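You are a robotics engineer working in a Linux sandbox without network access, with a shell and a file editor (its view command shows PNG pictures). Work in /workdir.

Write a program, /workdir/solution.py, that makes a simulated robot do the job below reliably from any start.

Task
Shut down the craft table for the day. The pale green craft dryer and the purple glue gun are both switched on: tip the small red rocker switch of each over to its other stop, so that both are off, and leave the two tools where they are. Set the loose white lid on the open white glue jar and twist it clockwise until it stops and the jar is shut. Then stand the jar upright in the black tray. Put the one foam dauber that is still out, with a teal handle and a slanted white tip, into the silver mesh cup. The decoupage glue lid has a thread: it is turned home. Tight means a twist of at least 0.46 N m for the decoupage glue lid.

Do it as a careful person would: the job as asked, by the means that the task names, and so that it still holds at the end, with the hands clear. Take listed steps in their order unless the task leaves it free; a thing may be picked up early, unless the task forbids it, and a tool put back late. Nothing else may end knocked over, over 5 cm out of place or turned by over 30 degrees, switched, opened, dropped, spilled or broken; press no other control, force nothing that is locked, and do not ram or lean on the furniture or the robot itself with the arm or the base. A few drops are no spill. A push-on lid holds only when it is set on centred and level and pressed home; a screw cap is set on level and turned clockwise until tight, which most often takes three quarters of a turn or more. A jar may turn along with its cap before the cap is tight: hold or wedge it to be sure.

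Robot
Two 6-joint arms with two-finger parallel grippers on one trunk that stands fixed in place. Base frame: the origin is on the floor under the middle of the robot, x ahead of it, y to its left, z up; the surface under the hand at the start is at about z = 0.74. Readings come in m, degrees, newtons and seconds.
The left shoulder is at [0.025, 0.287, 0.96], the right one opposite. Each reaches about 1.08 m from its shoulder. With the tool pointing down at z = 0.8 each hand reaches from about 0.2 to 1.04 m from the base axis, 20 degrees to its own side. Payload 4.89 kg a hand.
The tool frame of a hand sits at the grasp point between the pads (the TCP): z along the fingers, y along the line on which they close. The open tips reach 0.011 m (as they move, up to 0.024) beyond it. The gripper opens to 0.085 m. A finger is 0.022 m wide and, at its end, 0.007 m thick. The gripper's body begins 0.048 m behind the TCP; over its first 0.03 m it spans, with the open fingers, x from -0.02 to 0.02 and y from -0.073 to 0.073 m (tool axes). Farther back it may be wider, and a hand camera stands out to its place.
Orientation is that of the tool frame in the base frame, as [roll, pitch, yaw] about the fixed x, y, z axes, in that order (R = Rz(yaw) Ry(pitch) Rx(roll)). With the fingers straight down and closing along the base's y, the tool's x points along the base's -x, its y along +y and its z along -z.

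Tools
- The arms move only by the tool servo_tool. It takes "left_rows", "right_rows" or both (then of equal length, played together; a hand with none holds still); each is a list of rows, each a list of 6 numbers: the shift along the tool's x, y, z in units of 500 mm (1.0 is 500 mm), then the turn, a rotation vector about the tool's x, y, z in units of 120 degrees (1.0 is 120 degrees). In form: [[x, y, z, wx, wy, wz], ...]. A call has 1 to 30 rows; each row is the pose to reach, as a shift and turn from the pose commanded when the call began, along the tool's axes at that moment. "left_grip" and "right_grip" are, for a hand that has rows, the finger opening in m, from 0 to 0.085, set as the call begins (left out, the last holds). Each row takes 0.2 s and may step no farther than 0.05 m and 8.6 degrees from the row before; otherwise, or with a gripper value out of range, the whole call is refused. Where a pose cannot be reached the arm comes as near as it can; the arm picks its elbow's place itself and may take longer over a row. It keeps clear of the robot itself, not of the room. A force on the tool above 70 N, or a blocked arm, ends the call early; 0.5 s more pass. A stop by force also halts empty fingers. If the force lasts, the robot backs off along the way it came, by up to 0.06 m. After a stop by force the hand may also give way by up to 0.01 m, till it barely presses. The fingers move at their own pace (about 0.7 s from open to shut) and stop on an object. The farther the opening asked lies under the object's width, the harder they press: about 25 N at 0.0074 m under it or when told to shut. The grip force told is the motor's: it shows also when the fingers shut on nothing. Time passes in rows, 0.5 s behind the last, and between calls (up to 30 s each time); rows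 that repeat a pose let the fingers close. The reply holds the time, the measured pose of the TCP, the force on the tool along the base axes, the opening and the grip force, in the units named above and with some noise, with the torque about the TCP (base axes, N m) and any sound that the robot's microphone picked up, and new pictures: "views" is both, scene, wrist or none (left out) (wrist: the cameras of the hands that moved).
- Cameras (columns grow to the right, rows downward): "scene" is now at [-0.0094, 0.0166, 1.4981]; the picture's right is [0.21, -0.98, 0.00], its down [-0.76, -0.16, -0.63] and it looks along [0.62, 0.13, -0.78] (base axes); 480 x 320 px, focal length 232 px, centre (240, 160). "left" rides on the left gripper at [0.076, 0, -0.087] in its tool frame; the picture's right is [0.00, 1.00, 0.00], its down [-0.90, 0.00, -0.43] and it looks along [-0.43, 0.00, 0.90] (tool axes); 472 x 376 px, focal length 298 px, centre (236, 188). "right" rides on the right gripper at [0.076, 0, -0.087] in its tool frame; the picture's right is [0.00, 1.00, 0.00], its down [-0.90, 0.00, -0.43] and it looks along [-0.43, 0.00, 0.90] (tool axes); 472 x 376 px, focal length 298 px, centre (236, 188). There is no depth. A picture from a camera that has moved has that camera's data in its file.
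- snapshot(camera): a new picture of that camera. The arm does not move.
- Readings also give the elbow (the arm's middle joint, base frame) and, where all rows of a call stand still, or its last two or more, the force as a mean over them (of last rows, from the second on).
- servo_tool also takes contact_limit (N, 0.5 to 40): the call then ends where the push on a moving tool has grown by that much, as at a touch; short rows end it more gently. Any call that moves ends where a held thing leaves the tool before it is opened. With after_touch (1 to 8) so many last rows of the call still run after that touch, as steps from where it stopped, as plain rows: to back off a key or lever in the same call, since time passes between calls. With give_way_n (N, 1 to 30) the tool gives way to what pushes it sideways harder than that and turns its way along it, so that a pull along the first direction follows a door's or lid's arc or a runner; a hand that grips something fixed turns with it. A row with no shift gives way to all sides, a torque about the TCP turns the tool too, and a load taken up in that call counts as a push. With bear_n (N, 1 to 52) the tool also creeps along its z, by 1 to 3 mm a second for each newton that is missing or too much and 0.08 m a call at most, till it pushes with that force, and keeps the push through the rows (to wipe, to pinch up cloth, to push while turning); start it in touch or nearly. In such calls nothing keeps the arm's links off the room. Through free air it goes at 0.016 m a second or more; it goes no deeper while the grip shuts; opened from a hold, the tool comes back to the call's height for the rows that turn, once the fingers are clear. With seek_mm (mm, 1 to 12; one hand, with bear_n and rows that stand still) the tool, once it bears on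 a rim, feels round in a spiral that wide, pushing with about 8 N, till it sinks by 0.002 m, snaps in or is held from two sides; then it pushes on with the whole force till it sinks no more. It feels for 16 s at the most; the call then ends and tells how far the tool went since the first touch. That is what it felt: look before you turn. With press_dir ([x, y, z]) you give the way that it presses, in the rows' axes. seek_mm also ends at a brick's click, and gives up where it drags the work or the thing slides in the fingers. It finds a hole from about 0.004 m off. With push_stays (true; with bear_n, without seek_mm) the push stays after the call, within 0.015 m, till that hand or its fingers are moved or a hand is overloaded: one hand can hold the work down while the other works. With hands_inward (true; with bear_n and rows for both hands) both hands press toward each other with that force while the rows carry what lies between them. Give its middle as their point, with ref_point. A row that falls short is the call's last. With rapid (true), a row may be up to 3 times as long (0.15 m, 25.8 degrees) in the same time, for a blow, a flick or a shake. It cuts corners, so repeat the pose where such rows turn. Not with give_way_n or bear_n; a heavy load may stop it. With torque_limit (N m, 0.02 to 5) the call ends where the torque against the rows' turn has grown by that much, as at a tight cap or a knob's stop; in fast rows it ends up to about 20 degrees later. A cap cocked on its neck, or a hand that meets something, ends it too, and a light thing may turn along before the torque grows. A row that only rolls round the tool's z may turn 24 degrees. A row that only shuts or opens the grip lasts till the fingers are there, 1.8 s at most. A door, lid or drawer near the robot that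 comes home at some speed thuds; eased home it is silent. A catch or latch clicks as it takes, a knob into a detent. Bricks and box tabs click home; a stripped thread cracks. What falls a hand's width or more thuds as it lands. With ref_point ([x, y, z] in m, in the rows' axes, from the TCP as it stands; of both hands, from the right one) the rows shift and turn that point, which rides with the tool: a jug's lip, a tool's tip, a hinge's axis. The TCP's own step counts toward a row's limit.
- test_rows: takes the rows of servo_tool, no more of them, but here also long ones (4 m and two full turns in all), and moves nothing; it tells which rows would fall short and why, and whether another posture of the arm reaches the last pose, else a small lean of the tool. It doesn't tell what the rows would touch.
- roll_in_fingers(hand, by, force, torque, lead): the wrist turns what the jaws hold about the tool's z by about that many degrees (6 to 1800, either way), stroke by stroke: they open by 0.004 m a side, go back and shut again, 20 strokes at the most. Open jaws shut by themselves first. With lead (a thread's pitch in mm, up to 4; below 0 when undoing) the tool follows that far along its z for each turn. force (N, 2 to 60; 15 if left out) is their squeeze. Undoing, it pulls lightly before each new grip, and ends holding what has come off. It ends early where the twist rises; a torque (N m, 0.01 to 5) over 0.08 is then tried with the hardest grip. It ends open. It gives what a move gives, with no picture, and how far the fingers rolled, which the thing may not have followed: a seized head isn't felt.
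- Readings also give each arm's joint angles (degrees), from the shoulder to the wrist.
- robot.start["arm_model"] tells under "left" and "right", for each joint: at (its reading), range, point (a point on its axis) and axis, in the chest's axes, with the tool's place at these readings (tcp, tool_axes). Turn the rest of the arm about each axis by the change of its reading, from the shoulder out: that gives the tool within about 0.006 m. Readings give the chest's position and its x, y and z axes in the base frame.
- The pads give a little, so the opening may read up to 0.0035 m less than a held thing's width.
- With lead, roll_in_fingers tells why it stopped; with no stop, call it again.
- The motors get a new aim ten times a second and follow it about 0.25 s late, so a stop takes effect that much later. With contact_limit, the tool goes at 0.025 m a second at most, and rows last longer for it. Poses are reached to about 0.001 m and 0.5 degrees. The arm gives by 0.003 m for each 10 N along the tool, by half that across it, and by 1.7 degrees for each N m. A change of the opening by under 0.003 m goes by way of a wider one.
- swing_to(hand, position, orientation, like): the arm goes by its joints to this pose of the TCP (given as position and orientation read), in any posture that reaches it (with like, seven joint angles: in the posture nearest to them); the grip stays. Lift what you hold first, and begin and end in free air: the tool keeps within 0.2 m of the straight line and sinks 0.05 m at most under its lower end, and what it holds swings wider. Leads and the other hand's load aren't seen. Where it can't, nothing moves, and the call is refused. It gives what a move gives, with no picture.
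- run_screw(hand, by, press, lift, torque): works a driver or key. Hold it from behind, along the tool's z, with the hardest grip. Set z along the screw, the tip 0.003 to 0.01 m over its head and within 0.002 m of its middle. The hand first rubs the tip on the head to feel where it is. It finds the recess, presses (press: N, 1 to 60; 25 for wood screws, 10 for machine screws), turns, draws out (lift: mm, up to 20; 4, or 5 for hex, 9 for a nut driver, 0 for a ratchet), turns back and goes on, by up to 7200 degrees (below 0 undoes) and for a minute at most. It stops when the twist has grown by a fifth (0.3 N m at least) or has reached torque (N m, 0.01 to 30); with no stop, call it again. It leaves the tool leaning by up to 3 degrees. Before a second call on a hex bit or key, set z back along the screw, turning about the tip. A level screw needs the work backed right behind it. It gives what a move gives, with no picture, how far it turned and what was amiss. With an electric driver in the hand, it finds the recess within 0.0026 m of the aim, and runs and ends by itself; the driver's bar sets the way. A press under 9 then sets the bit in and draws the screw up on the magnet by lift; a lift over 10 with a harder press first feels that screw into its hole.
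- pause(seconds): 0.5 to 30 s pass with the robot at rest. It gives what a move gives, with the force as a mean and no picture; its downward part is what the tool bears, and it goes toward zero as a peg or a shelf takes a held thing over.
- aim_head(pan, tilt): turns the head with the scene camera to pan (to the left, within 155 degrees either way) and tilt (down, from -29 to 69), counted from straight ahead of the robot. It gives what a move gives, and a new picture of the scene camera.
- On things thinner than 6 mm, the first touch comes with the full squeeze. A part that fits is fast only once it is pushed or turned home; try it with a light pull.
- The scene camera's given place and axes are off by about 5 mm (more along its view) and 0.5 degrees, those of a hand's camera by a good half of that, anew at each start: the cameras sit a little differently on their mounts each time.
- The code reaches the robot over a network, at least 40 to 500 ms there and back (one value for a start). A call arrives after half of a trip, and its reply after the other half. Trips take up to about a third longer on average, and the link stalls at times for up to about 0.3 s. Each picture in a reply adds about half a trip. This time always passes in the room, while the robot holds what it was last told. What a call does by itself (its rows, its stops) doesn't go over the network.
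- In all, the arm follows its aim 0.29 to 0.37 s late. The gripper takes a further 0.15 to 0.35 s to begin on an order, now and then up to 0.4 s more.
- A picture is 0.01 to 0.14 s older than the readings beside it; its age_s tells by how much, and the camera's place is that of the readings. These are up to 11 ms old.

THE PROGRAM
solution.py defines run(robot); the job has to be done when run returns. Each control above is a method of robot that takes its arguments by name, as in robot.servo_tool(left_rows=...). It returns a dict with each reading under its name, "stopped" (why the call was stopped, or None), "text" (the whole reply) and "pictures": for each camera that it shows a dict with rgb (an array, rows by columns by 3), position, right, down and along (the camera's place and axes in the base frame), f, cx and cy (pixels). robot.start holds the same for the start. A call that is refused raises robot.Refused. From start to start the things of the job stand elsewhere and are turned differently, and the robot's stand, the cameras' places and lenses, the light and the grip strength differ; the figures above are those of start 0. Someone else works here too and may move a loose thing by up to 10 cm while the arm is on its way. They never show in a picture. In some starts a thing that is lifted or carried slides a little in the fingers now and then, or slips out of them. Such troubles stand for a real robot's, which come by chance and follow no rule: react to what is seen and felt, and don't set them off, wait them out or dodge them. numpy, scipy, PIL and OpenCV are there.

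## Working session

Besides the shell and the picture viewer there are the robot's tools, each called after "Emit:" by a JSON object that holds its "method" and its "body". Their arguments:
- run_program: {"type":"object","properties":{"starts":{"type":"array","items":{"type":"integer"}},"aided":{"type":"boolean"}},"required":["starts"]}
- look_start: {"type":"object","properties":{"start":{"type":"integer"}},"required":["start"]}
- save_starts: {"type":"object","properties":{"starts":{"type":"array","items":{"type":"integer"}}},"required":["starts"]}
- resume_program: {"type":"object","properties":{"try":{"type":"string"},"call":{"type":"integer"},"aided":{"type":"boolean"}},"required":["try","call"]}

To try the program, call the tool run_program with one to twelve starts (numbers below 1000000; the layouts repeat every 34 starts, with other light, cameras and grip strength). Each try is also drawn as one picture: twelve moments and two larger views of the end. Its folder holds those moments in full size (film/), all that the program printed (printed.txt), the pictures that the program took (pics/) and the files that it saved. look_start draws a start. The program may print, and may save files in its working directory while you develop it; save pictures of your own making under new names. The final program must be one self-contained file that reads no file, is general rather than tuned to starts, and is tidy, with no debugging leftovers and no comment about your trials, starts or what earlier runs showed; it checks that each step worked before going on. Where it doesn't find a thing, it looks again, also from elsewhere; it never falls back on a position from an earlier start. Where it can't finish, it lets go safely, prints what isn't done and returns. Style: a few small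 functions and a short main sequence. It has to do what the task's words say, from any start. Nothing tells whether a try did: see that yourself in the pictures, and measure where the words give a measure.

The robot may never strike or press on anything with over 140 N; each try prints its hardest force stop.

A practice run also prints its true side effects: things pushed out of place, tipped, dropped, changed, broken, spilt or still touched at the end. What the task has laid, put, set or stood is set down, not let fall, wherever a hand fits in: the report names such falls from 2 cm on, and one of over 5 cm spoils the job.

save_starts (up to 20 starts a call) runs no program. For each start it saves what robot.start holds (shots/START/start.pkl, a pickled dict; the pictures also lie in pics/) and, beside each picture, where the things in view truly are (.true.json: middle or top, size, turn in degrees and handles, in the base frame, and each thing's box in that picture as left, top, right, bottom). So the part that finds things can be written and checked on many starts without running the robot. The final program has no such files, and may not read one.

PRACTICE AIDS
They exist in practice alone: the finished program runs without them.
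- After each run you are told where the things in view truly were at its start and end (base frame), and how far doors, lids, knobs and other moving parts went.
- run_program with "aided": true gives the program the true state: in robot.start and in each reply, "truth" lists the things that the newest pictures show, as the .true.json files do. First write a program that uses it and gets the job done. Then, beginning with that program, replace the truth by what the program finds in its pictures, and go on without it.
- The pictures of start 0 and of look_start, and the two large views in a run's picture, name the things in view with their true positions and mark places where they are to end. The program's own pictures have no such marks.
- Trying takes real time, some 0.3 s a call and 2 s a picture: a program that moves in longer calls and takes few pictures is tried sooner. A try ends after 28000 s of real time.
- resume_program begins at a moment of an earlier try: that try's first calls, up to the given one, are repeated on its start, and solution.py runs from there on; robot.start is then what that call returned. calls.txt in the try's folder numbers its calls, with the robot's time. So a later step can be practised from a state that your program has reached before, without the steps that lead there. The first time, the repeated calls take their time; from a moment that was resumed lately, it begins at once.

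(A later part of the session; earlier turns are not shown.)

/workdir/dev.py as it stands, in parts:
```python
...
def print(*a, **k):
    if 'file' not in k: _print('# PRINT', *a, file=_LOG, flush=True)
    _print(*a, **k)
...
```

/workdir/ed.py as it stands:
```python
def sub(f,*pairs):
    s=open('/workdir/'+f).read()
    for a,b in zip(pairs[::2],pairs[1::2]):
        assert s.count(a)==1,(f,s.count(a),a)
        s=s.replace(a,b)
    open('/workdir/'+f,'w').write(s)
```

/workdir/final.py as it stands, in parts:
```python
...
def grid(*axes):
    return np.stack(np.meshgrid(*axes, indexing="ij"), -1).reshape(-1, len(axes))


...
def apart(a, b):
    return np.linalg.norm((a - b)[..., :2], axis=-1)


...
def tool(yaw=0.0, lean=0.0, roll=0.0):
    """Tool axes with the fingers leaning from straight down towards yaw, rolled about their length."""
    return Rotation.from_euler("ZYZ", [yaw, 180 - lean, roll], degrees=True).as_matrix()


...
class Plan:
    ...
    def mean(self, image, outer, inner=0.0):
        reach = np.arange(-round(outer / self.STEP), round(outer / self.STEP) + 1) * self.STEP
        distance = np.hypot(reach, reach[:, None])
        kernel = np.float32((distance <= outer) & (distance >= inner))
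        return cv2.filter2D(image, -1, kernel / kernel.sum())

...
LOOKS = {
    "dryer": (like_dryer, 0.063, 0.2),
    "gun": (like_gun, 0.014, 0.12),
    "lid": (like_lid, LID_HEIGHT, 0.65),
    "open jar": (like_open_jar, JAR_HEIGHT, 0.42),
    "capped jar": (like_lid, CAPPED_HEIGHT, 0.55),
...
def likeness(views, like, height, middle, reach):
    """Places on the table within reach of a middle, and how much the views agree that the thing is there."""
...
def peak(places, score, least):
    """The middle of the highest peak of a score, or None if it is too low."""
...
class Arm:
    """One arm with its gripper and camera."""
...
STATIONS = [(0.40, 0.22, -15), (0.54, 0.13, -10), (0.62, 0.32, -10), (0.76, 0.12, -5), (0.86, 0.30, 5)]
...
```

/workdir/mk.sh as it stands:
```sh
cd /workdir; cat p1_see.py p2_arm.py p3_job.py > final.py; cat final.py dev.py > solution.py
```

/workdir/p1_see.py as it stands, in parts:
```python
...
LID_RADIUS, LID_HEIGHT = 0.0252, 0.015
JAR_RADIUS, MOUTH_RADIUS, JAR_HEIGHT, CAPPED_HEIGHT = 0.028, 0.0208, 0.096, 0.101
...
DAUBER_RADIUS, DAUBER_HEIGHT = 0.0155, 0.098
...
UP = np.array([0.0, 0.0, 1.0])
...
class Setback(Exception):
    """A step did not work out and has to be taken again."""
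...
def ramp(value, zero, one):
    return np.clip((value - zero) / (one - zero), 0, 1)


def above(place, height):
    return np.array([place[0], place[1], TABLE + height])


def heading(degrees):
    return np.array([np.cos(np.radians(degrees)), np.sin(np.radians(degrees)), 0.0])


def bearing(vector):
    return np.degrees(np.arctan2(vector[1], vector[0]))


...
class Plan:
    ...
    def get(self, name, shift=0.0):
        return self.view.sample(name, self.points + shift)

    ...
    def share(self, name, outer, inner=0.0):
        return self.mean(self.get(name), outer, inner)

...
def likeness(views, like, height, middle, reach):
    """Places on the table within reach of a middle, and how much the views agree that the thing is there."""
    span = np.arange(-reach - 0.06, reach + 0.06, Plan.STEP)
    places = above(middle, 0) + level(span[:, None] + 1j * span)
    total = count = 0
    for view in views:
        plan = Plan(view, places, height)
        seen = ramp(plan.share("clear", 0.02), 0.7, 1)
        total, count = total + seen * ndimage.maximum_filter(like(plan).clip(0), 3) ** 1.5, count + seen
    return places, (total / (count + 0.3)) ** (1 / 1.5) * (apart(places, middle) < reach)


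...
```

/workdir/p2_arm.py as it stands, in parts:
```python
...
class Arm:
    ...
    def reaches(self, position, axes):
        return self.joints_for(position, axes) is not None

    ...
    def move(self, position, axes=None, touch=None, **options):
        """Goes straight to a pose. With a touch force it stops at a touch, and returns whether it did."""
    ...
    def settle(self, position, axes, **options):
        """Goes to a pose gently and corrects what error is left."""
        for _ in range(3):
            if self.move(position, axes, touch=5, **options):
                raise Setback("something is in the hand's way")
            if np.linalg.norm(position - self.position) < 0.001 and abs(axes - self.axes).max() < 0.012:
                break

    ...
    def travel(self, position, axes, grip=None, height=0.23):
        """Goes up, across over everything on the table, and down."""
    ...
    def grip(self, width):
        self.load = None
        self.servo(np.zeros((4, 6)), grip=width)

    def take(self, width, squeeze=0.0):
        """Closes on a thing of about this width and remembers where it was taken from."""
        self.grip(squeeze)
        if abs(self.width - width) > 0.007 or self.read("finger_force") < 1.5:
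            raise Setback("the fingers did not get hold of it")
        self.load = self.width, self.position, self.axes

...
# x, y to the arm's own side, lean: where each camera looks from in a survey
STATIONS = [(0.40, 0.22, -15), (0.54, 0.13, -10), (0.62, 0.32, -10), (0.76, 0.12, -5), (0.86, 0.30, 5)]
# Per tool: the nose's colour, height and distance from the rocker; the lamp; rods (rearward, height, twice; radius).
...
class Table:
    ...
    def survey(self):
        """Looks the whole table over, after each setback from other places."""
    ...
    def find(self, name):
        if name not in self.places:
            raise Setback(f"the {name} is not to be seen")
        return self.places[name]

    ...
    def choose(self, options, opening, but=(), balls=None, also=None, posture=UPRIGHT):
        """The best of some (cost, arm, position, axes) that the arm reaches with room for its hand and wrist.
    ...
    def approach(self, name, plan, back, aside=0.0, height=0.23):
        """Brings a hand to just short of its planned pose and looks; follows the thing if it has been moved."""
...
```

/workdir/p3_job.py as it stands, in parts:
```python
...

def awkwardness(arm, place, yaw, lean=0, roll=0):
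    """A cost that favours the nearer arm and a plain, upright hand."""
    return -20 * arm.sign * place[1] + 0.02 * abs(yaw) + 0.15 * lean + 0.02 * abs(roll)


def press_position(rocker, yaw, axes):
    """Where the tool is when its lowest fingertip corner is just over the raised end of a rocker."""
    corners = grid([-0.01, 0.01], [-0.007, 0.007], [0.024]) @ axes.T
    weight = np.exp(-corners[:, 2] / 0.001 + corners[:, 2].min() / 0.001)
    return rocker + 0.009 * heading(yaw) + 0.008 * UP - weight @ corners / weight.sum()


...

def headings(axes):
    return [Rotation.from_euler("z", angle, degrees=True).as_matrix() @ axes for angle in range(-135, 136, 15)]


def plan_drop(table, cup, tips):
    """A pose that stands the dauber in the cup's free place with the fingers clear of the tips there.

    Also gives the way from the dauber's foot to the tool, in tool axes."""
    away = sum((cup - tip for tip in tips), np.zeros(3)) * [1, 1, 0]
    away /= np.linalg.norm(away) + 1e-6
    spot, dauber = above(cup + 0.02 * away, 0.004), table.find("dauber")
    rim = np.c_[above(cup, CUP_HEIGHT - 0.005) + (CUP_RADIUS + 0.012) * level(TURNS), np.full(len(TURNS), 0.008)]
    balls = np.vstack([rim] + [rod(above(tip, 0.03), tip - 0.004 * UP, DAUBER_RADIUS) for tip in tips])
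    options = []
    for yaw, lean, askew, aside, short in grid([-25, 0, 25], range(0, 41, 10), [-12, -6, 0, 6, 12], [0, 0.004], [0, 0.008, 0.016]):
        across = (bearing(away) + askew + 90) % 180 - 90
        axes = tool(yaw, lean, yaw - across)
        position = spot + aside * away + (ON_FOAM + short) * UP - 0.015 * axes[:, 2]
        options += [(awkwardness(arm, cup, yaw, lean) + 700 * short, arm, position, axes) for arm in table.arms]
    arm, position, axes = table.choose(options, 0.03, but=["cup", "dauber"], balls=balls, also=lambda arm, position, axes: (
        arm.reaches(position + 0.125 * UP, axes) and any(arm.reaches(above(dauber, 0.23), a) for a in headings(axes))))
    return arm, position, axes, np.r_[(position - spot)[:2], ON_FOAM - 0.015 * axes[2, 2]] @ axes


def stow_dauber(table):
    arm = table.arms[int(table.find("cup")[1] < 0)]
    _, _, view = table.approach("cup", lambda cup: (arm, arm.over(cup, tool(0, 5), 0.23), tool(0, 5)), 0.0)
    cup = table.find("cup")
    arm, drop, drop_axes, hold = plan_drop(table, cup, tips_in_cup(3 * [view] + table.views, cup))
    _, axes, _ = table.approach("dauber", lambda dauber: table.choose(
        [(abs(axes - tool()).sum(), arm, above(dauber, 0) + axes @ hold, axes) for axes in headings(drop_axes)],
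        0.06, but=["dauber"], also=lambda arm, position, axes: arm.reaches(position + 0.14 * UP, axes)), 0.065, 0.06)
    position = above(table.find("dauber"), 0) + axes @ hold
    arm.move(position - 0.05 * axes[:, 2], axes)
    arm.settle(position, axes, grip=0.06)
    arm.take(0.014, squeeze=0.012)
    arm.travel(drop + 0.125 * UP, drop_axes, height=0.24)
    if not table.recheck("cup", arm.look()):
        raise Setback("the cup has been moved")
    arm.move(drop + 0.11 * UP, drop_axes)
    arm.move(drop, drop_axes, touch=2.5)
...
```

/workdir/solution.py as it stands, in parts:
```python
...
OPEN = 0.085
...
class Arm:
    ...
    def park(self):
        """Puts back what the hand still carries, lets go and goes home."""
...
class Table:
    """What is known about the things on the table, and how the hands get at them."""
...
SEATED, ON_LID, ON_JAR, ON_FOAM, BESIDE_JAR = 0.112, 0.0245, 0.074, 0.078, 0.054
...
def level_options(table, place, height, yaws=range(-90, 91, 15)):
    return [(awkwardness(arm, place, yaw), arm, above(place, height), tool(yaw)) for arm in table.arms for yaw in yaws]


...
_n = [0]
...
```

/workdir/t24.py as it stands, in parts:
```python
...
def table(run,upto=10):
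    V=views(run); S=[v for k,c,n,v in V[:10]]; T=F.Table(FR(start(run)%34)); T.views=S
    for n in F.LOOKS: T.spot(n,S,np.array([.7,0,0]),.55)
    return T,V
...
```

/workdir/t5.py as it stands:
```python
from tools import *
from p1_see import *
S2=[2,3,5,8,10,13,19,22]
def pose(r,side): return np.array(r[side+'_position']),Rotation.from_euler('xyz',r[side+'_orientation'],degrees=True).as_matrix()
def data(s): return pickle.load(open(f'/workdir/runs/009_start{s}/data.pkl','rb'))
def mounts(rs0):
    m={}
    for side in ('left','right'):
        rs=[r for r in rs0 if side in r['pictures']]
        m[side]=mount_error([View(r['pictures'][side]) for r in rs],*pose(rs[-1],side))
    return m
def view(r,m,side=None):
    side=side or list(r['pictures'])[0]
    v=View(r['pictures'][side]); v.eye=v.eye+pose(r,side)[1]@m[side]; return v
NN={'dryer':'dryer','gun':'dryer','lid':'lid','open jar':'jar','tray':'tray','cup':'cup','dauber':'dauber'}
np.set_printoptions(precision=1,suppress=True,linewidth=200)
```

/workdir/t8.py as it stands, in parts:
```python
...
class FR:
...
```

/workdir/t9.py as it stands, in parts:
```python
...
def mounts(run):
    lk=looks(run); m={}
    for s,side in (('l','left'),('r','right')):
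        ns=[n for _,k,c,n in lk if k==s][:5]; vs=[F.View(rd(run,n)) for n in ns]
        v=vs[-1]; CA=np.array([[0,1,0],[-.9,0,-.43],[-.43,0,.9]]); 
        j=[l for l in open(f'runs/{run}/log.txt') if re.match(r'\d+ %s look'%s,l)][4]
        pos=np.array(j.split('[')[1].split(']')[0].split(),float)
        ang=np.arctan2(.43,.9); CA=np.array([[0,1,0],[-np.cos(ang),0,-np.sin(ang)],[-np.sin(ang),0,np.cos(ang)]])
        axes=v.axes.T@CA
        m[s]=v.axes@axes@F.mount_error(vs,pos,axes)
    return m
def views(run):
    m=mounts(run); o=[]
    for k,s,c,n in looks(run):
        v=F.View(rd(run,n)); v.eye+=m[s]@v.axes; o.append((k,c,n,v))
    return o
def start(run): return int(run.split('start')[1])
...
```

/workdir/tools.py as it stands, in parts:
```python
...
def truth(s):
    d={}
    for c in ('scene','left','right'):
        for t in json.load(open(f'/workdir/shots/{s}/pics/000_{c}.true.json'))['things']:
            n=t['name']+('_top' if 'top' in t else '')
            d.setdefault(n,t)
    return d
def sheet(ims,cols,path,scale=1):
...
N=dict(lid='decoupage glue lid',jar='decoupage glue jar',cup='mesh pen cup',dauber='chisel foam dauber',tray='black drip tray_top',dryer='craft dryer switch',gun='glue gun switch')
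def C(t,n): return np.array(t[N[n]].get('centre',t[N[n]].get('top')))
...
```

View /workdir/o.png

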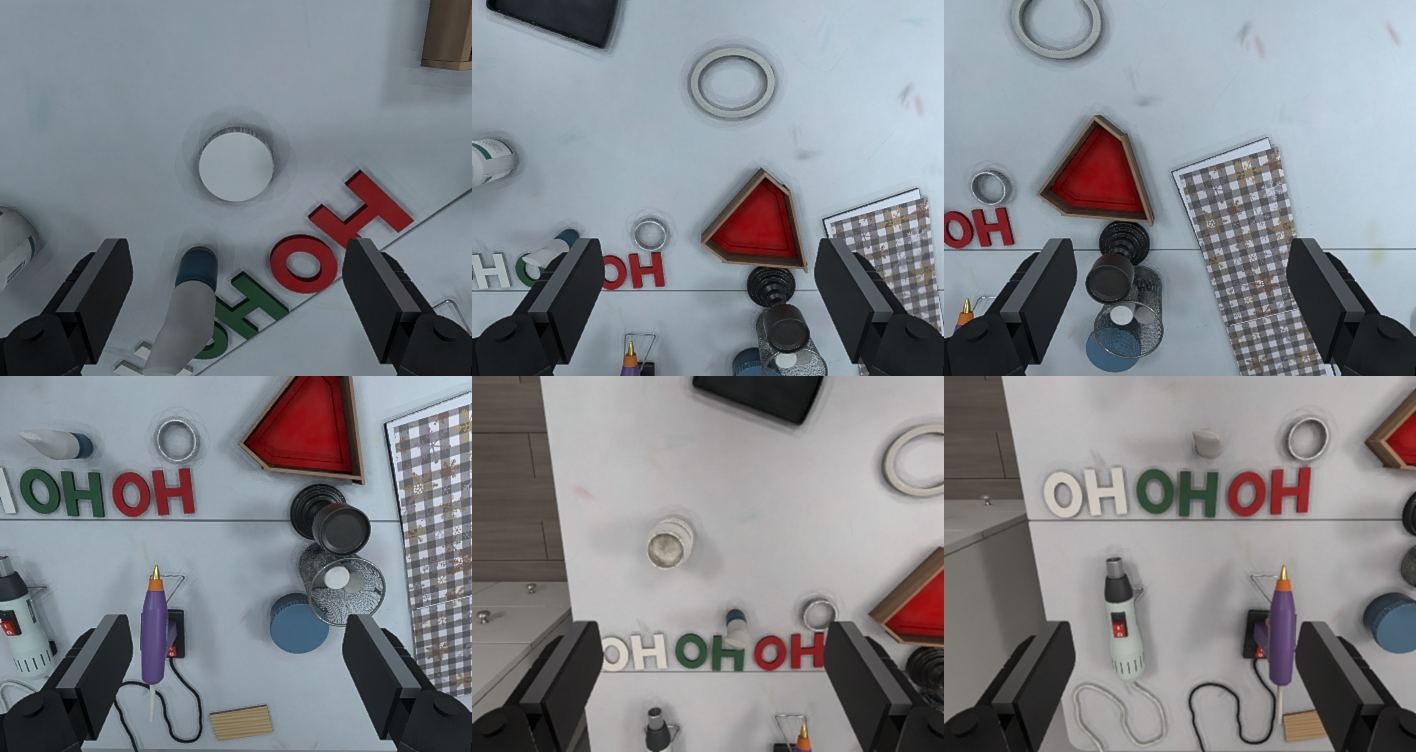

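```bash
cd /workdir && cat t17.py | head -20; cat > t26.py <<'E'
from t9 import *
import pickle,os
from final import *
ALL=['010_start0']+['011_start%d'%s for s in (2,3,5,10,19,22)]+['014_start%d'%s for s in (1,4,6,7,8,9,10,19,22,37)]
def surveyed(run):
    return [v for k,c,n,v in views(run)[:10]]
if __name__=='__main__':
  for run in ALL:
    S=surveyed(run); t=truth(start(run)%34); 
    try: d=C(t,'dauber')
    except KeyError: d=None
    P={}
    for n in ('cup','blue tub'):
        like,h,least=LOOKS[n]; pl,sc=likeness(S,like,h,np.array([.7,0,0]),.55); P[n]=peak(pl,sc,least)
    pl,sc=likeness(S,like_dauber,.026,np.array([.7,0,0]),.55); sc*=pl[...,0]>.25
    for p in P.values():
        if p is not None: sc*=apart(pl,p)>.06
    p=peak(pl,sc,0.01); o=sc*(apart(pl,p)>.05)
    per=[likeness([v],like_dauber,.026,p,.02)[1].max() for v in S]
    print(run,p[:2],None if d is None else (p-d)[:2]*1000,'%.2f'%sc.max(),'false %.2f'%o.max(),pl[np.unravel_index(o.argmax(),o.shape)][:2],np.round(per,2))
E
time python3 t26.py
```

```text
from t9 import *
from final import *
import final as F
def first_survey(run):
    V=views(run); return [v for k,c,n,v in V[:10]],V
if __name__=='__main__':
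  for run in RUNS:
    s=start(run); t=truth(s); S,V=first_survey(run); out=[]
    for name,key in (('lid','lid'),('capped jar',None),('dauber','dauber')):
        like,h,least=LOOKS[name]; P,sc=likeness(S,like,h,np.array([.7,0,0]),.55)
        if key:
            c=C(t,key) if N[key] in t else np.array([.66,-.02,0])+off(s); near=apart(P,c)<.02; out.append(f'{name} {sc[near].max():.2f}/{(sc*(apart(P,c)>.04)).max():.2f}')
        else: out.append(f'cap {sc.max():.2f}')
        if name=='dauber':
            per=[likeness([v],like,h,c,.02)[1].max() for v in S]; out.append(str(np.round(per,1)))
    print(s,*out)
010_start0 [ 0.6  -0.12] [0.21 1.05] 0.47 false 0.01 [ 0.37 -0.2 ] [0.   0.55 0.   0.18 0.   0.55 0.1  0.37 0.01 0.  ]
011_start2 [ 0.6  -0.14] [0.81 1.12] 0.42 false 0.03 [ 0.25 -0.04] [0.   0.6  0.   0.38 0.   0.5  0.05 0.17 0.   0.  ]
011_start3 [ 0.47 -0.  ] [-21.18  -0.64] 0.04 false 0.01 [ 0.39 -0.19] [0.11 0.   0.   0.   0.   0.   0.   0.   0.   0.  ]
011_start5 [ 0.5  -0.37] [0.83 3.99] 0.41 false 0.02 [ 0.39 -0.16] [0.   0.   0.   0.   0.   0.   0.61 0.   0.   0.  ]
011_start10 [ 0.65 -0.05] [-1.47  1.42] 0.43 false 0.09 [ 0.35 -0.04] [0.   0.45 0.   0.39 0.   0.   0.2  0.64 0.   0.  ]
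011_start19 [ 0.6  -0.13] [1.09 1.32] 0.47 false 0.07 [ 0.45 -0.08] [0.   0.53 0.   0.31 0.   0.57 0.14 0.34 0.01 0.  ]
011_start22 [ 0.57 -0.08] [-0.1   1.09] 0.38 false 0.02 [0.25 0.13] [0.   0.35 0.   0.   0.   0.15 0.01 0.53 0.   0.  ]
014_start1 [ 0.62 -0.33] [-0.53 -1.31] 0.50 false 0.02 [ 0.38 -0.13] [0.   0.   0.   0.   0.   0.63 0.49 0.   0.48 0.  ]
014_start4 [ 0.52 -0.33] [-0.49  0.76] 0.29 false 0.03 [0.36 0.05] [0.   0.   0.   0.   0.   0.33 0.34 0.   0.   0.  ]
014_start6 [ 0.51 -0.1 ] [-1.21  1.37] 0.44 false 0.02 [0.36 0.07] [0.   0.57 0.   0.   0.   0.3  0.   0.46 0.   0.  ]
014_start7 [ 0.62 -0.05] [-3.4  -0.69] 0.44 false 0.02 [0.87 0.2 ] [0.   0.52 0.   0.39 0.   0.   0.15 0.6  0.   0.  ]
014_start8 [ 0.54 -0.31] [-1.05  1.74] 0.25 false 0.01 [ 0.42 -0.16] [0.   0.   0.   0.   0.   0.31 0.29 0.   0.   0.  ]
014_start9 [ 0.52 -0.08] [0.56 0.17] 0.36 false 0.02 [ 0.28 -0.02] [0.   0.41 0.   0.   0.   0.18 0.   0.44 0.   0.  ]
014_start10 [ 0.65 -0.05] [-1.68  0.69] 0.44 false 0.13 [ 0.25 -0.07] [0.   0.33 0.   0.38 0.   0.   0.32 0.66 0.   0.  ]
014_start19 [ 0.6  -0.13] [0.87 1.48] 0.51 false 0.08 [ 0.45 -0.08] [0.   0.65 0.   0.26 0.   0.59 0.06 0.36 0.01 0.  ]
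014_start22 [ 0.57 -0.08] [-0.68  1.21] 0.45 false 0.01 [0.25 0.2 ] [0.   0.51 0.   0.   0.   0.15 0.01 0.53 0.   0.  ]
014_start37 [ 0.5 -0. ] [3.15 0.39] 0.11 false 0.00 [0.86 0.13] [0.   0.16 0.   0.   0.   0.   0.02 0.   0.   0.  ]
real	3m0.396s
user	2m55.735s
sys	0m9.976s
```

```bash
cd /workdir && cat > t27.py <<'E'
from final import *
from t8 import FR
from tools import *
A=Arm(FR(0),'left')
ang=np.arctan2(.43,.9); CA=np.array([[0,1,0],[-np.cos(ang),0,-np.sin(ang)],[-np.sin(ang),0,np.cos(ang)]])
G=grid(np.arange(.25,1.06,.01),np.arange(-.5,.501,.01))
def cover(st,h,obl):
    P=np.c_[G,np.full(len(G),.74+h)]; n=0
    for x,y,l in st:
        for s in (1,-1):
            R=tool(0,l); eye=np.array([x,s*y,1.08])+R@[.076,0,-.087]; loc=(P-eye)@(CA@R.T).T
            a,d=loc[:,0]/loc[:,2],loc[:,1]/loc[:,2]; m=.06
            ok=(abs(a)<236/298-m)&(d>-188/298+m)&((d<.12-m)|(abs(a)<.3-m)&(d<.55-m))
            n=n+ok*(np.degrees(np.arctan2(apart(P,eye),eye[2]-P[:,2]))>obl)
    return n
def img(st):
    o=[]
    for h,obl in ((.026,24),(.015,0),(.1,0)):
        n=cover(st,h,obl).reshape(81,101)[::-1,::-1]
        o.append(cv2.resize(np.array([[255,0,0],[255,160,0],[230,230,0],[0,200,0],[0,120,0]],np.uint8)[np.minimum(n,4)],None,fx=3,fy=3,interpolation=0))
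    return o
if __name__=='__main__':
    W=(G[:,0]<.85)&(G[:,0]>.3)&(abs(G[:,1])<.45)
    def cost(st): return sum((W*np.array([4,1.5,.4,0])[np.minimum(cover(st,h,o),3)]).mean() for h,o in ((.026,24),(.1,0)))
    best=sorted((cost(STATIONS+[(x,y,l)]),x,y,l) for x,y,l in grid([.36,.4,.45,.5,.55,.6,.65,.7],[0.02,.06,.1,.2,.3,.35,.4],[-15,-10,-5,0,5]))
    print(cost(STATIONS),np.round(best[:8],2))
    sheet(img(STATIONS)+img(STATIONS+[best[0][1:]]),3,'o.png')
E
python3 t27.py
```

```text
1.5762254003178096 [[0.9 0.4 0.3 5. ]
 [0.9 0.4 0.3 5. ]
 [0.9 0.4 0.1 5. ]
 [0.9 0.4 0.1 5. ]
 [0.9 0.4 0.4 5. ]
 [0.9 0.4 0.3 5. ]
 [1.  0.4 0.3 0. ]
 [1.  0.4 0.3 5. ]]
```

View /workdir/o.png

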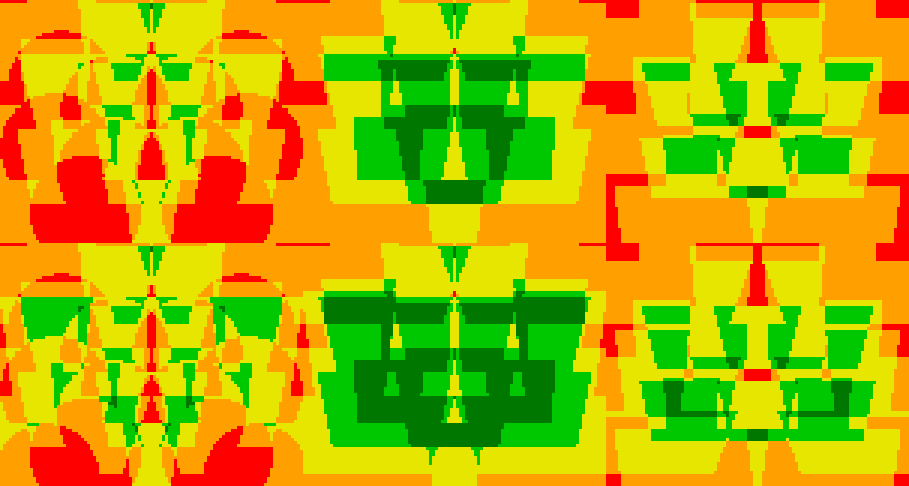

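```bash
cd /workdir && cat > t28.py <<'E'
from t27 import *
W=((G[:,0]<.85)&(G[:,0]>.29)&(abs(G[:,1])<.45))*(1+2*((abs(G[:,0]-.58)<.2)&(G[:,1]<.2)))+((G[:,0]>.8)&(G[:,1]>.1)&(G[:,1]<.42))
K=((.026,24),(.1,0),(.015,0))
base=[cover(STATIONS,*k) for k in K]
cands=[c for c in grid(np.arange(.34,.9,.04),np.arange(0,.45,.04),[-15,-5,5,15]) if A.reaches(np.array([c[0]+.04,c[1],1.08]),tool(0,c[2])) and A.reaches(np.array([c[0]-.04,c[1]-.04,1.08]),tool(0,c[2]))]
cv=np.array([[cover([c],*k) for k in K] for c in cands],np.int8); print(len(cands))
T=np.array([4,1.2,.3,0,0,0,0,0,0,0,0,0,0,0,0,0],np.float32)
def cost(n): return (T[n]*W).sum((-1,-2))/W.sum()
base=np.array(base,np.int8); c1=cost(base+cv); out=[]
for i in np.argsort(c1)[:60]:
    c2=cost(base+cv[i]+cv); j=c2.argmin(); out.append((c2[j],*cands[i],*cands[j]))
out.sort(); print(cost(base),c1.min()); print(np.round(out[:8],2))
sheet(img(STATIONS+[out[0][1:4],out[0][4:]]),3,'o.png')
E
python3 t28.py
```

```text
604
2.3950596582844335 1.0014451149571149
[[ 0.5  0.3  0.1  5.   0.3  0.3 15. ]
 [ 0.5  0.3  0.3 15.   0.3  0.1  5. ]
 [ 0.5  0.3  0.1 15.   0.3  0.4 15. ]
 [ 0.5  0.3  0.4 15.   0.3  0.1 15. ]
 [ 0.5  0.3  0.1  5.   0.3  0.3 15. ]
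 [ 0.5  0.3  0.1 15.   0.3  0.3 15. ]
 [ 0.5  0.3  0.   5.   0.3  0.3 15. ]
 [ 0.5  0.3  0.4 15.   0.3  0.1 15. ]]
```

View /workdir/o.png

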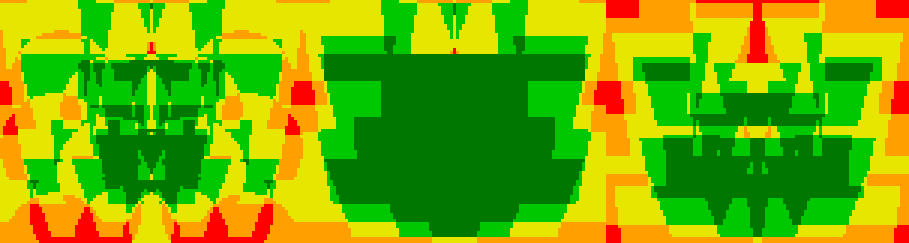

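```bash
cd /workdir && cat > e1.py <<'E'
from ed import sub
sub('p2_arm.py','''STATIONS = [(0.40, 0.22, -15), (0.54, 0.13, -10), (0.62, 0.32, -10), (0.76, 0.12, -5), (0.86, 0.30, 5)]''',
'''STATIONS = [(0.35, 0.33, 15), (0.40, 0.22, -15), (0.35, 0.11, 5), (0.54, 0.13, -10),
            (0.62, 0.32, -10), (0.76, 0.12, -5), (0.86, 0.30, 5)]''')
sub('p1_see.py','''        seen = ramp(plan.share("clear", 0.02), 0.7, 1)
''','''        seen = ramp(plan.share("clear", 0.02), 0.7, 1) * ramp(apart(places, view.eye), 0.55, 0.4)
''')
sub('p3_job.py','''def press_position(''','''def headings(axes):
    return [Rotation.from_euler("z", angle, degrees=True).as_matrix() @ axes for angle in range(-135, 136, 15)]


def tipped(axes):
    """The axes of a leaning hand once the side that it points to has been turned down."""
    return Rotation.from_rotvec(np.pi / 2 * heading(bearing(axes[:, 2]) + 90)).as_matrix() @ axes


def free_place(table, near):
    places, bare = likeness(table.views, lambda plan: plan.share("bare", 0.07), 0, np.array([0.55, 0, 0]), 0.22)
    return peak(places, ramp(bare - 0.3 * apart(places, near), 0.5, 1) ** 8, 0)


def quarter_turn(arm, start, axes, end, end_axes, width):
    """Takes a thing at a point of its axis, turns it in the air and sets it down again."""
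    arm.settle(start - PAD * axes[:, 2], axes, grip=width + 0.016)
    arm.take(width)
    arm.travel(end - PAD * end_axes[:, 2] + 0.03 * UP, end_axes, height=0.16)
    if not arm.move(end - PAD * end_axes[:, 2] - 0.012 * UP, touch=3):
        raise Setback("it met no table")
    arm.grip(width + 0.016)


def stand_up(table, name):
    """Stands a fallen thing on a free part of the table again; an upturned lid takes two quarter turns."""
    width, rise = FALLEN[name]
    spot = above(free_place(table, table.find(name)), rise)

    def landings(arm, axes):
        return [(abs(a - tool()).sum(), arm, spot - PAD * tipped(a)[:, 2], tipped(a)) for a in headings(axes)
                if name in table.yaws or arm.reaches(spot - PAD * a[:, 2], a)]

    def plan(place):
        yaws = [table.yaws[name]] if name in table.yaws else range(-180, 180, 15)
        hands = [tool(*angles) for angles in grid(yaws, [35], [0])] + [tool(*angles) for angles in grid(yaws, [55], [180])]
        return table.choose([(awkwardness(arm, place, 0) + abs(axes - tool()).sum(), arm, place - PAD * axes[:, 2], axes)
                             for arm in table.arms for axes in hands], width + 0.016, but=[name],
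                            also=lambda arm, position, axes: arm.reaches(position - 0.1 * axes[:, 2], axes))

    arm, axes, _ = table.approach(name, plan, 0.1)
    _, _, end_axes = table.choose(landings(arm, axes), width + 0.016, but=[name])
    quarter_turn(arm, table.find(name), axes, spot, end_axes, width)
    if name not in table.yaws:
        axes = tipped(end_axes)
        quarter_turn(arm, spot - 0.018 * heading(bearing(axes[:, 2])), axes, above(spot, LOW_GRIP), end_axes, width)
    arm.move(arm.position - 0.1 * end_axes[:, 2])
    table.survey()


def press_position(''',
'''def headings(axes):
    return [Rotation.from_euler("z", angle, degrees=True).as_matrix() @ axes for angle in range(-135, 136, 15)]


def plan_drop''','def plan_drop',
'''

def awkwardness''','''PAD, LOW_GRIP = 0.011, 0.017
# name: (width, height of the held point after a quarter turn)
FALLEN = {"upturned lid": (2 * LID_RADIUS, LID_RADIUS), "lying jar": (2 * JAR_RADIUS, 0.045),
          "lying dauber": (2 * DAUBER_RADIUS, 0.02)}


def awkwardness''')
sub('t9.py',"ns=[n for _,k,c,n in lk if k==s][:5];","K=next(i for i,x in enumerate(lk) if x[1]=='r'); ns=[n for _,k,c,n in lk if k==s][:K];","l)][4]","l)][K-1]")
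E
python3 e1.py; python3 - <<'E'
import sys; sys.path.insert(0,'/workdir')
import os; os.system('sh /workdir/mk.sh')
from final import *
a=tool(20,35,0); b=tipped(a); c=tipped(b)
print(np.round(b[:,2],2),np.round(b[:,0],2),np.allclose(c,a))
from tools import *
t=truth(2); print(t[N['jar']],t[N['dauber']],t.get('chisel foam dauber head'),t[N['lid']])
E
```

```text
[-0.77 -0.28 -0.57] [-0.54 -0.2   0.82] True
{'name': 'decoupage glue jar', 'centre': [0.472, 0.013, 0.788], 'size': [0.056, 0.056, 0.096], 'yaw': 82.0, 'tilt': 0, 'foot_top_z': [0.74, 0.836], 'box': [251, 164, 268, 191]} {'name': 'chisel foam dauber', 'centre': [0.603, -0.146, 0.76], 'size': [0.031, 0.031, 0.04], 'yaw': 27.0, 'tilt': 0, 'foot_top_z': [0.74, 0.78], 'box': [298, 156, 308, 165]} {'name': 'chisel foam dauber head', 'centre': [0.6, -0.147, 0.803], 'corners': [[0.614, -0.136, 0.793], [0.593, -0.134, 0.799], [0.585, -0.161, 0.829], [0.61, -0.16, 0.793]], 'top_z': 0.838, 'box': [300, 146, 312, 158]} {'name': 'decoupage glue lid', 'centre': [0.61, 0.03, 0.747], 'size': [0.051, 0.05, 0.015], 'yaw': -90.0, 'tilt': 0, 'foot_top_z': [0.74, 0.755], 'box': [251, 148, 264, 160]}
```

```bash
cd /workdir && cat > d1.py <<'E'


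# ---- data collection with truth
import pickle
TR = {}; REC = []
_look = Arm.look
def _look2(self):
    v = _look(self)
    for t in self.reply.get('truth', []):
        if 'centre' in t: TR[t['name']] = t
    REC.append((_n[0], dict(TR))); pickle.dump(REC, open('truth.pkl', 'wb'))
    return v
Arm.look = _look2
def cen(n): return np.array(TR[n]['centre'])
_spot3 = Table.spot
def _spot4(self, name, *a):
    if name == 'upturned lid': self.places[name] = above(cen('decoupage glue lid'), LOW_GRIP)
    elif name == 'lying jar':
        d = cen('decoupage glue jar') - cen('decoupage glue lid'); self.yaws[name] = bearing(d)
        self.places[name] = above(cen('decoupage glue jar') + 0.003 * heading(bearing(d)), JAR_RADIUS)
    elif name == 'lying dauber':
        d = cen('chisel foam dauber') - cen('chisel foam dauber head'); self.yaws[name] = bearing(d)
        self.places[name] = above(cen('chisel foam dauber'), LOW_GRIP)
    else: return _spot3(self, name, *a)
    return 1
Table.spot = _spot4
def say(*n):
    for k in n: print(k, {a: b for a, b in TR[k].items() if a in ('centre', 'tilt', 'top_z')})
def run(robot):
    T = Table(robot); T.survey(); rng = np.random.default_rng(int(robot.start['left_position'][0] * 1e4))
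    def safe(f, *a):
        try: f(T, *a)
        except (Setback, robot.Refused) as e: print('SETBACK', f.__name__, a, e); T.survey()
    for k in range(2):
        T.spot('upturned lid'); safe(stand_up, 'upturned lid'); say('decoupage glue lid')
    safe(set_lid); safe(tighten_lid)
    def knock(T):
        arm, axes, view = T.approach('capped jar', lambda j: T.choose(level_options(T, j, ON_JAR), 0.08, but=['capped jar']), 0.13)
        j = T.find('capped jar'); arm.settle(above(j, ON_JAR), axes, grip=.08); arm.take(2 * JAR_RADIUS)
        p = free_place(T, j); arm.travel(above(p, .11), axes, height=.2)
        arm.move(above(p, .085), Rotation.from_rotvec(0.75 * axes[:, 1] * -1).as_matrix() @ axes); arm.grip(OPEN); arm.move(arm.position + .12 * UP); arm.park()
        arm, axes, view = T.approach('dauber', lambda j: T.choose(level_options(T, j, .085), 0.06, but=['dauber']), 0.1)
        j = T.find('dauber'); arm.settle(above(j, .085), axes, grip=.06); arm.take(0.014, squeeze=.012)
        arm.move(above(j, .24)); arm.grip(.05); arm.park()
    safe(knock); T.survey(); say('decoupage glue jar', 'chisel foam dauber')
    for n in ('lying jar', 'lying dauber'):
        T.spot(n); safe(stand_up, n); say('decoupage glue jar', 'chisel foam dauber')
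E
sh mk.sh; cat d1.py >> solution.py; python3 -c "import solution"; rm -f log.txt
```

```text
(no output)
```

Emit:
{"method": "run_program", "body": {"starts": [2,5], "aided": true}}

```text
start 2: the program ran to its end; ended at 825 s after 327 calls; force stops 0; side effects: spilled 103 ml or g; something was spilt; picture: runs/015_start2/film.png
truly, at the start (base frame, m): craft dryer switch middle [0.896, -0.176, 0.801], turned to 10.0 degrees (shut -10.0, open 10.0); glue gun switch middle [0.969, 0.045, 0.753], turned to 10.0 degrees (shut -10.0, open 10.0); decoupage glue jar middle [0.472, 0.013, 0.788], turned 82.0 degrees; black drip tray top [0.291, 0.03, 0.743], turned 162.0 degrees; chisel foam dauber middle [0.603, -0.146, 0.76], turned 27.0 degrees; mesh pen cup middle [0.818, 0.289, 0.792], turned -90.0 degrees; house-shaped wooden box middle [0.643, 0.261, 0.758], turned -130.0 degrees; chisel foam dauber head middle [0.6, -0.147, 0.803]; masking tape roll middle [0.42, 0.2, 0.746], turned -90.0 degrees; red house plaque middle [0.639, 0.257, 0.749], turned -130.0 degrees; black candle holder middle [0.738, 0.27, 0.799], turned -90.0 degrees; decoupage glue lid middle [0.61, 0.03, 0.747], turned -90.0 degrees; round foam dauber head middle [0.802, 0.278, 0.804]; red h letter middle [0.71, 0.065, 0.743], turned -86.0 degrees; white o letter middle [0.714, -0.251, 0.743], turned -94.0 degrees; white h letter middle [0.71, -0.191, 0.743], turned -87.0 degrees
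truly, at the end (base frame, m): craft dryer switch middle [0.896, -0.176, 0.801], turned to 10.0 degrees (shut -10.0, open 10.0); glue gun switch middle [0.969, 0.045, 0.753], turned to 10.0 degrees (shut -10.0, open 10.0); decoupage glue jar middle [0.472, 0.013, 0.788], turned 84.0 degrees; black drip tray top [0.291, 0.03, 0.743], turned 162.0 degrees; chisel foam dauber middle [0.603, -0.146, 0.76], turned 27.0 degrees; mesh pen cup middle [0.818, 0.289, 0.792], turned -90.0 degrees; masking tape roll middle [0.42, 0.2, 0.746], turned -90.0 degrees
truly, parts that move: craft dryer switch turns from -10 (shut) to 10 (open) degrees: 10 at the start, 10 to 10 on the way, 10 at the end; glue gun switch turns from -10 (shut) to 10 (open) degrees: 10 at the start, 10 to 10 on the way, 10 at the end; glue stick in the gun slides from 0 (shut) to 48 (open) mm: 0 at the start, 0 to 0 on the way, 0 at the end; glue gun trigger turns from 0 (shut) to 16 (open) degrees: -0 at the start, -0 to -0 on the way, -0 at the end
decoupage glue lid {'centre': [0.61, 0.03, 0.747], 'tilt': 0}
SETBACK stand_up ('upturned lid',) the fingers did not get hold of it
decoupage glue lid {'centre': [0.61, 0.03, 0.747], 'tilt': 0}
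SETBACK set_lid () the lid is not to be seen
SETBACK tighten_lid () the capped jar is not to be seen
SETBACK knock () the capped jar is not to be seen
decoupage glue jar {'centre': [0.472, 0.013, 0.788], 'tilt': 0}
chisel foam dauber {'centre': [0.603, -0.146, 0.76], 'tilt': 0}
SETBACK stand_up ('lying jar',) it met no table
decoupage glue jar {'centre': [0.472, 0.013, 0.788], 'tilt': 0}
chisel foam dauber {'centre': [0.603, -0.146, 0.76], 'tilt': 0}
SETBACK stand_up ('lying dauber',) no hand can get there
decoupage glue jar {'centre': [0.472, 0.013, 0.788], 'tilt': 0}
chisel foam dauber {'centre': [0.603, -0.146, 0.76], 'tilt': 0}

start 5: the program ran to its end; ended at 871 s after 348 calls; force stops 0; side effects: none; picture: runs/015_start5/film.png
truly, at the start (base frame, m): craft dryer switch middle [0.896, -0.276, 0.801], turned to 10.0 degrees (shut -10.0, open 10.0); decoupage glue jar middle [0.554, -0.231, 0.788], turned -63.0 degrees; black drip tray top [0.361, -0.079, 0.743], turned 7.0 degrees; chisel foam dauber middle [0.502, -0.37, 0.76], turned 168.0 degrees; mesh pen cup middle [0.818, 0.189, 0.792], turned -90.0 degrees; chisel foam dauber head middle [0.505, -0.371, 0.803]; white o letter middle [0.714, -0.351, 0.743], turned -94.0 degrees; white h letter middle [0.71, -0.291, 0.743], turned -87.0 degrees; masking tape roll middle [0.42, 0.1, 0.746], turned -90.0 degrees; green o letter middle [0.71, -0.223, 0.743], turned -84.0 degrees; house-shaped wooden box middle [0.643, 0.161, 0.758], turned -130.0 degrees; red house plaque middle [0.639, 0.157, 0.749], turned -130.0 degrees; decoupage glue lid middle [0.61, -0.07, 0.747], turned -90.0 degrees; green h letter middle [0.714, -0.163, 0.743], turned -92.0 degrees; black drip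 tray middle [0.361, -0.081, 0.748], turned 7.0 degrees
truly, at the end (base frame, m): craft dryer switch middle [0.896, -0.276, 0.801], turned to 10.0 degrees (shut -10.0, open 10.0); glue gun switch middle [0.969, -0.055, 0.753], turned to 10.0 degrees (shut -10.0, open 10.0); decoupage glue jar middle [0.512, -0.054, 0.788], turned -41.0 degrees; black drip tray top [0.361, -0.079, 0.743], turned 7.0 degrees; chisel foam dauber middle [0.565, -0.282, 0.756], turned -63.0 degrees; mesh pen cup middle [0.818, 0.189, 0.792], turned -90.0 degrees
truly, parts that move: craft dryer switch turns from -10 (shut) to 10 (open) degrees: 10 at the start, 10 to 10 on the way, 10 at the end; glue gun trigger turns from 0 (shut) to 16 (open) degrees: -0 at the start, -0 to -0 on the way, -0 at the end; glue gun switch turns from -10 (shut) to 10 (open) degrees: 10 at the start, 10 to 10 on the way, 10 at the end; glue stick in the gun slides from 0 (shut) to 48 (open) mm: 0 at the start, 0 to 0 on the way, 0 at the end
SETBACK stand_up ('upturned lid',) the right arm fell short
decoupage glue lid {'centre': [0.508, -0.068, 0.747], 'tilt': 180}
decoupage glue lid {'centre': [0.591, -0.132, 0.747], 'tilt': 0}
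decoupage glue jar {'centre': [0.479, -0.131, 0.768], 'tilt': 90}
chisel foam dauber {'centre': [0.565, -0.282, 0.756], 'tilt': 90}
decoupage glue jar {'centre': [0.512, -0.054, 0.788], 'tilt': 0}
chisel foam dauber {'centre': [0.565, -0.282, 0.756], 'tilt': 90}
SETBACK stand_up ('lying dauber',) no hand can get there
decoupage glue jar {'centre': [0.512, -0.054, 0.788], 'tilt': 0}
chisel foam dauber {'centre': [0.565, -0.282, 0.756], 'tilt': 90}
```

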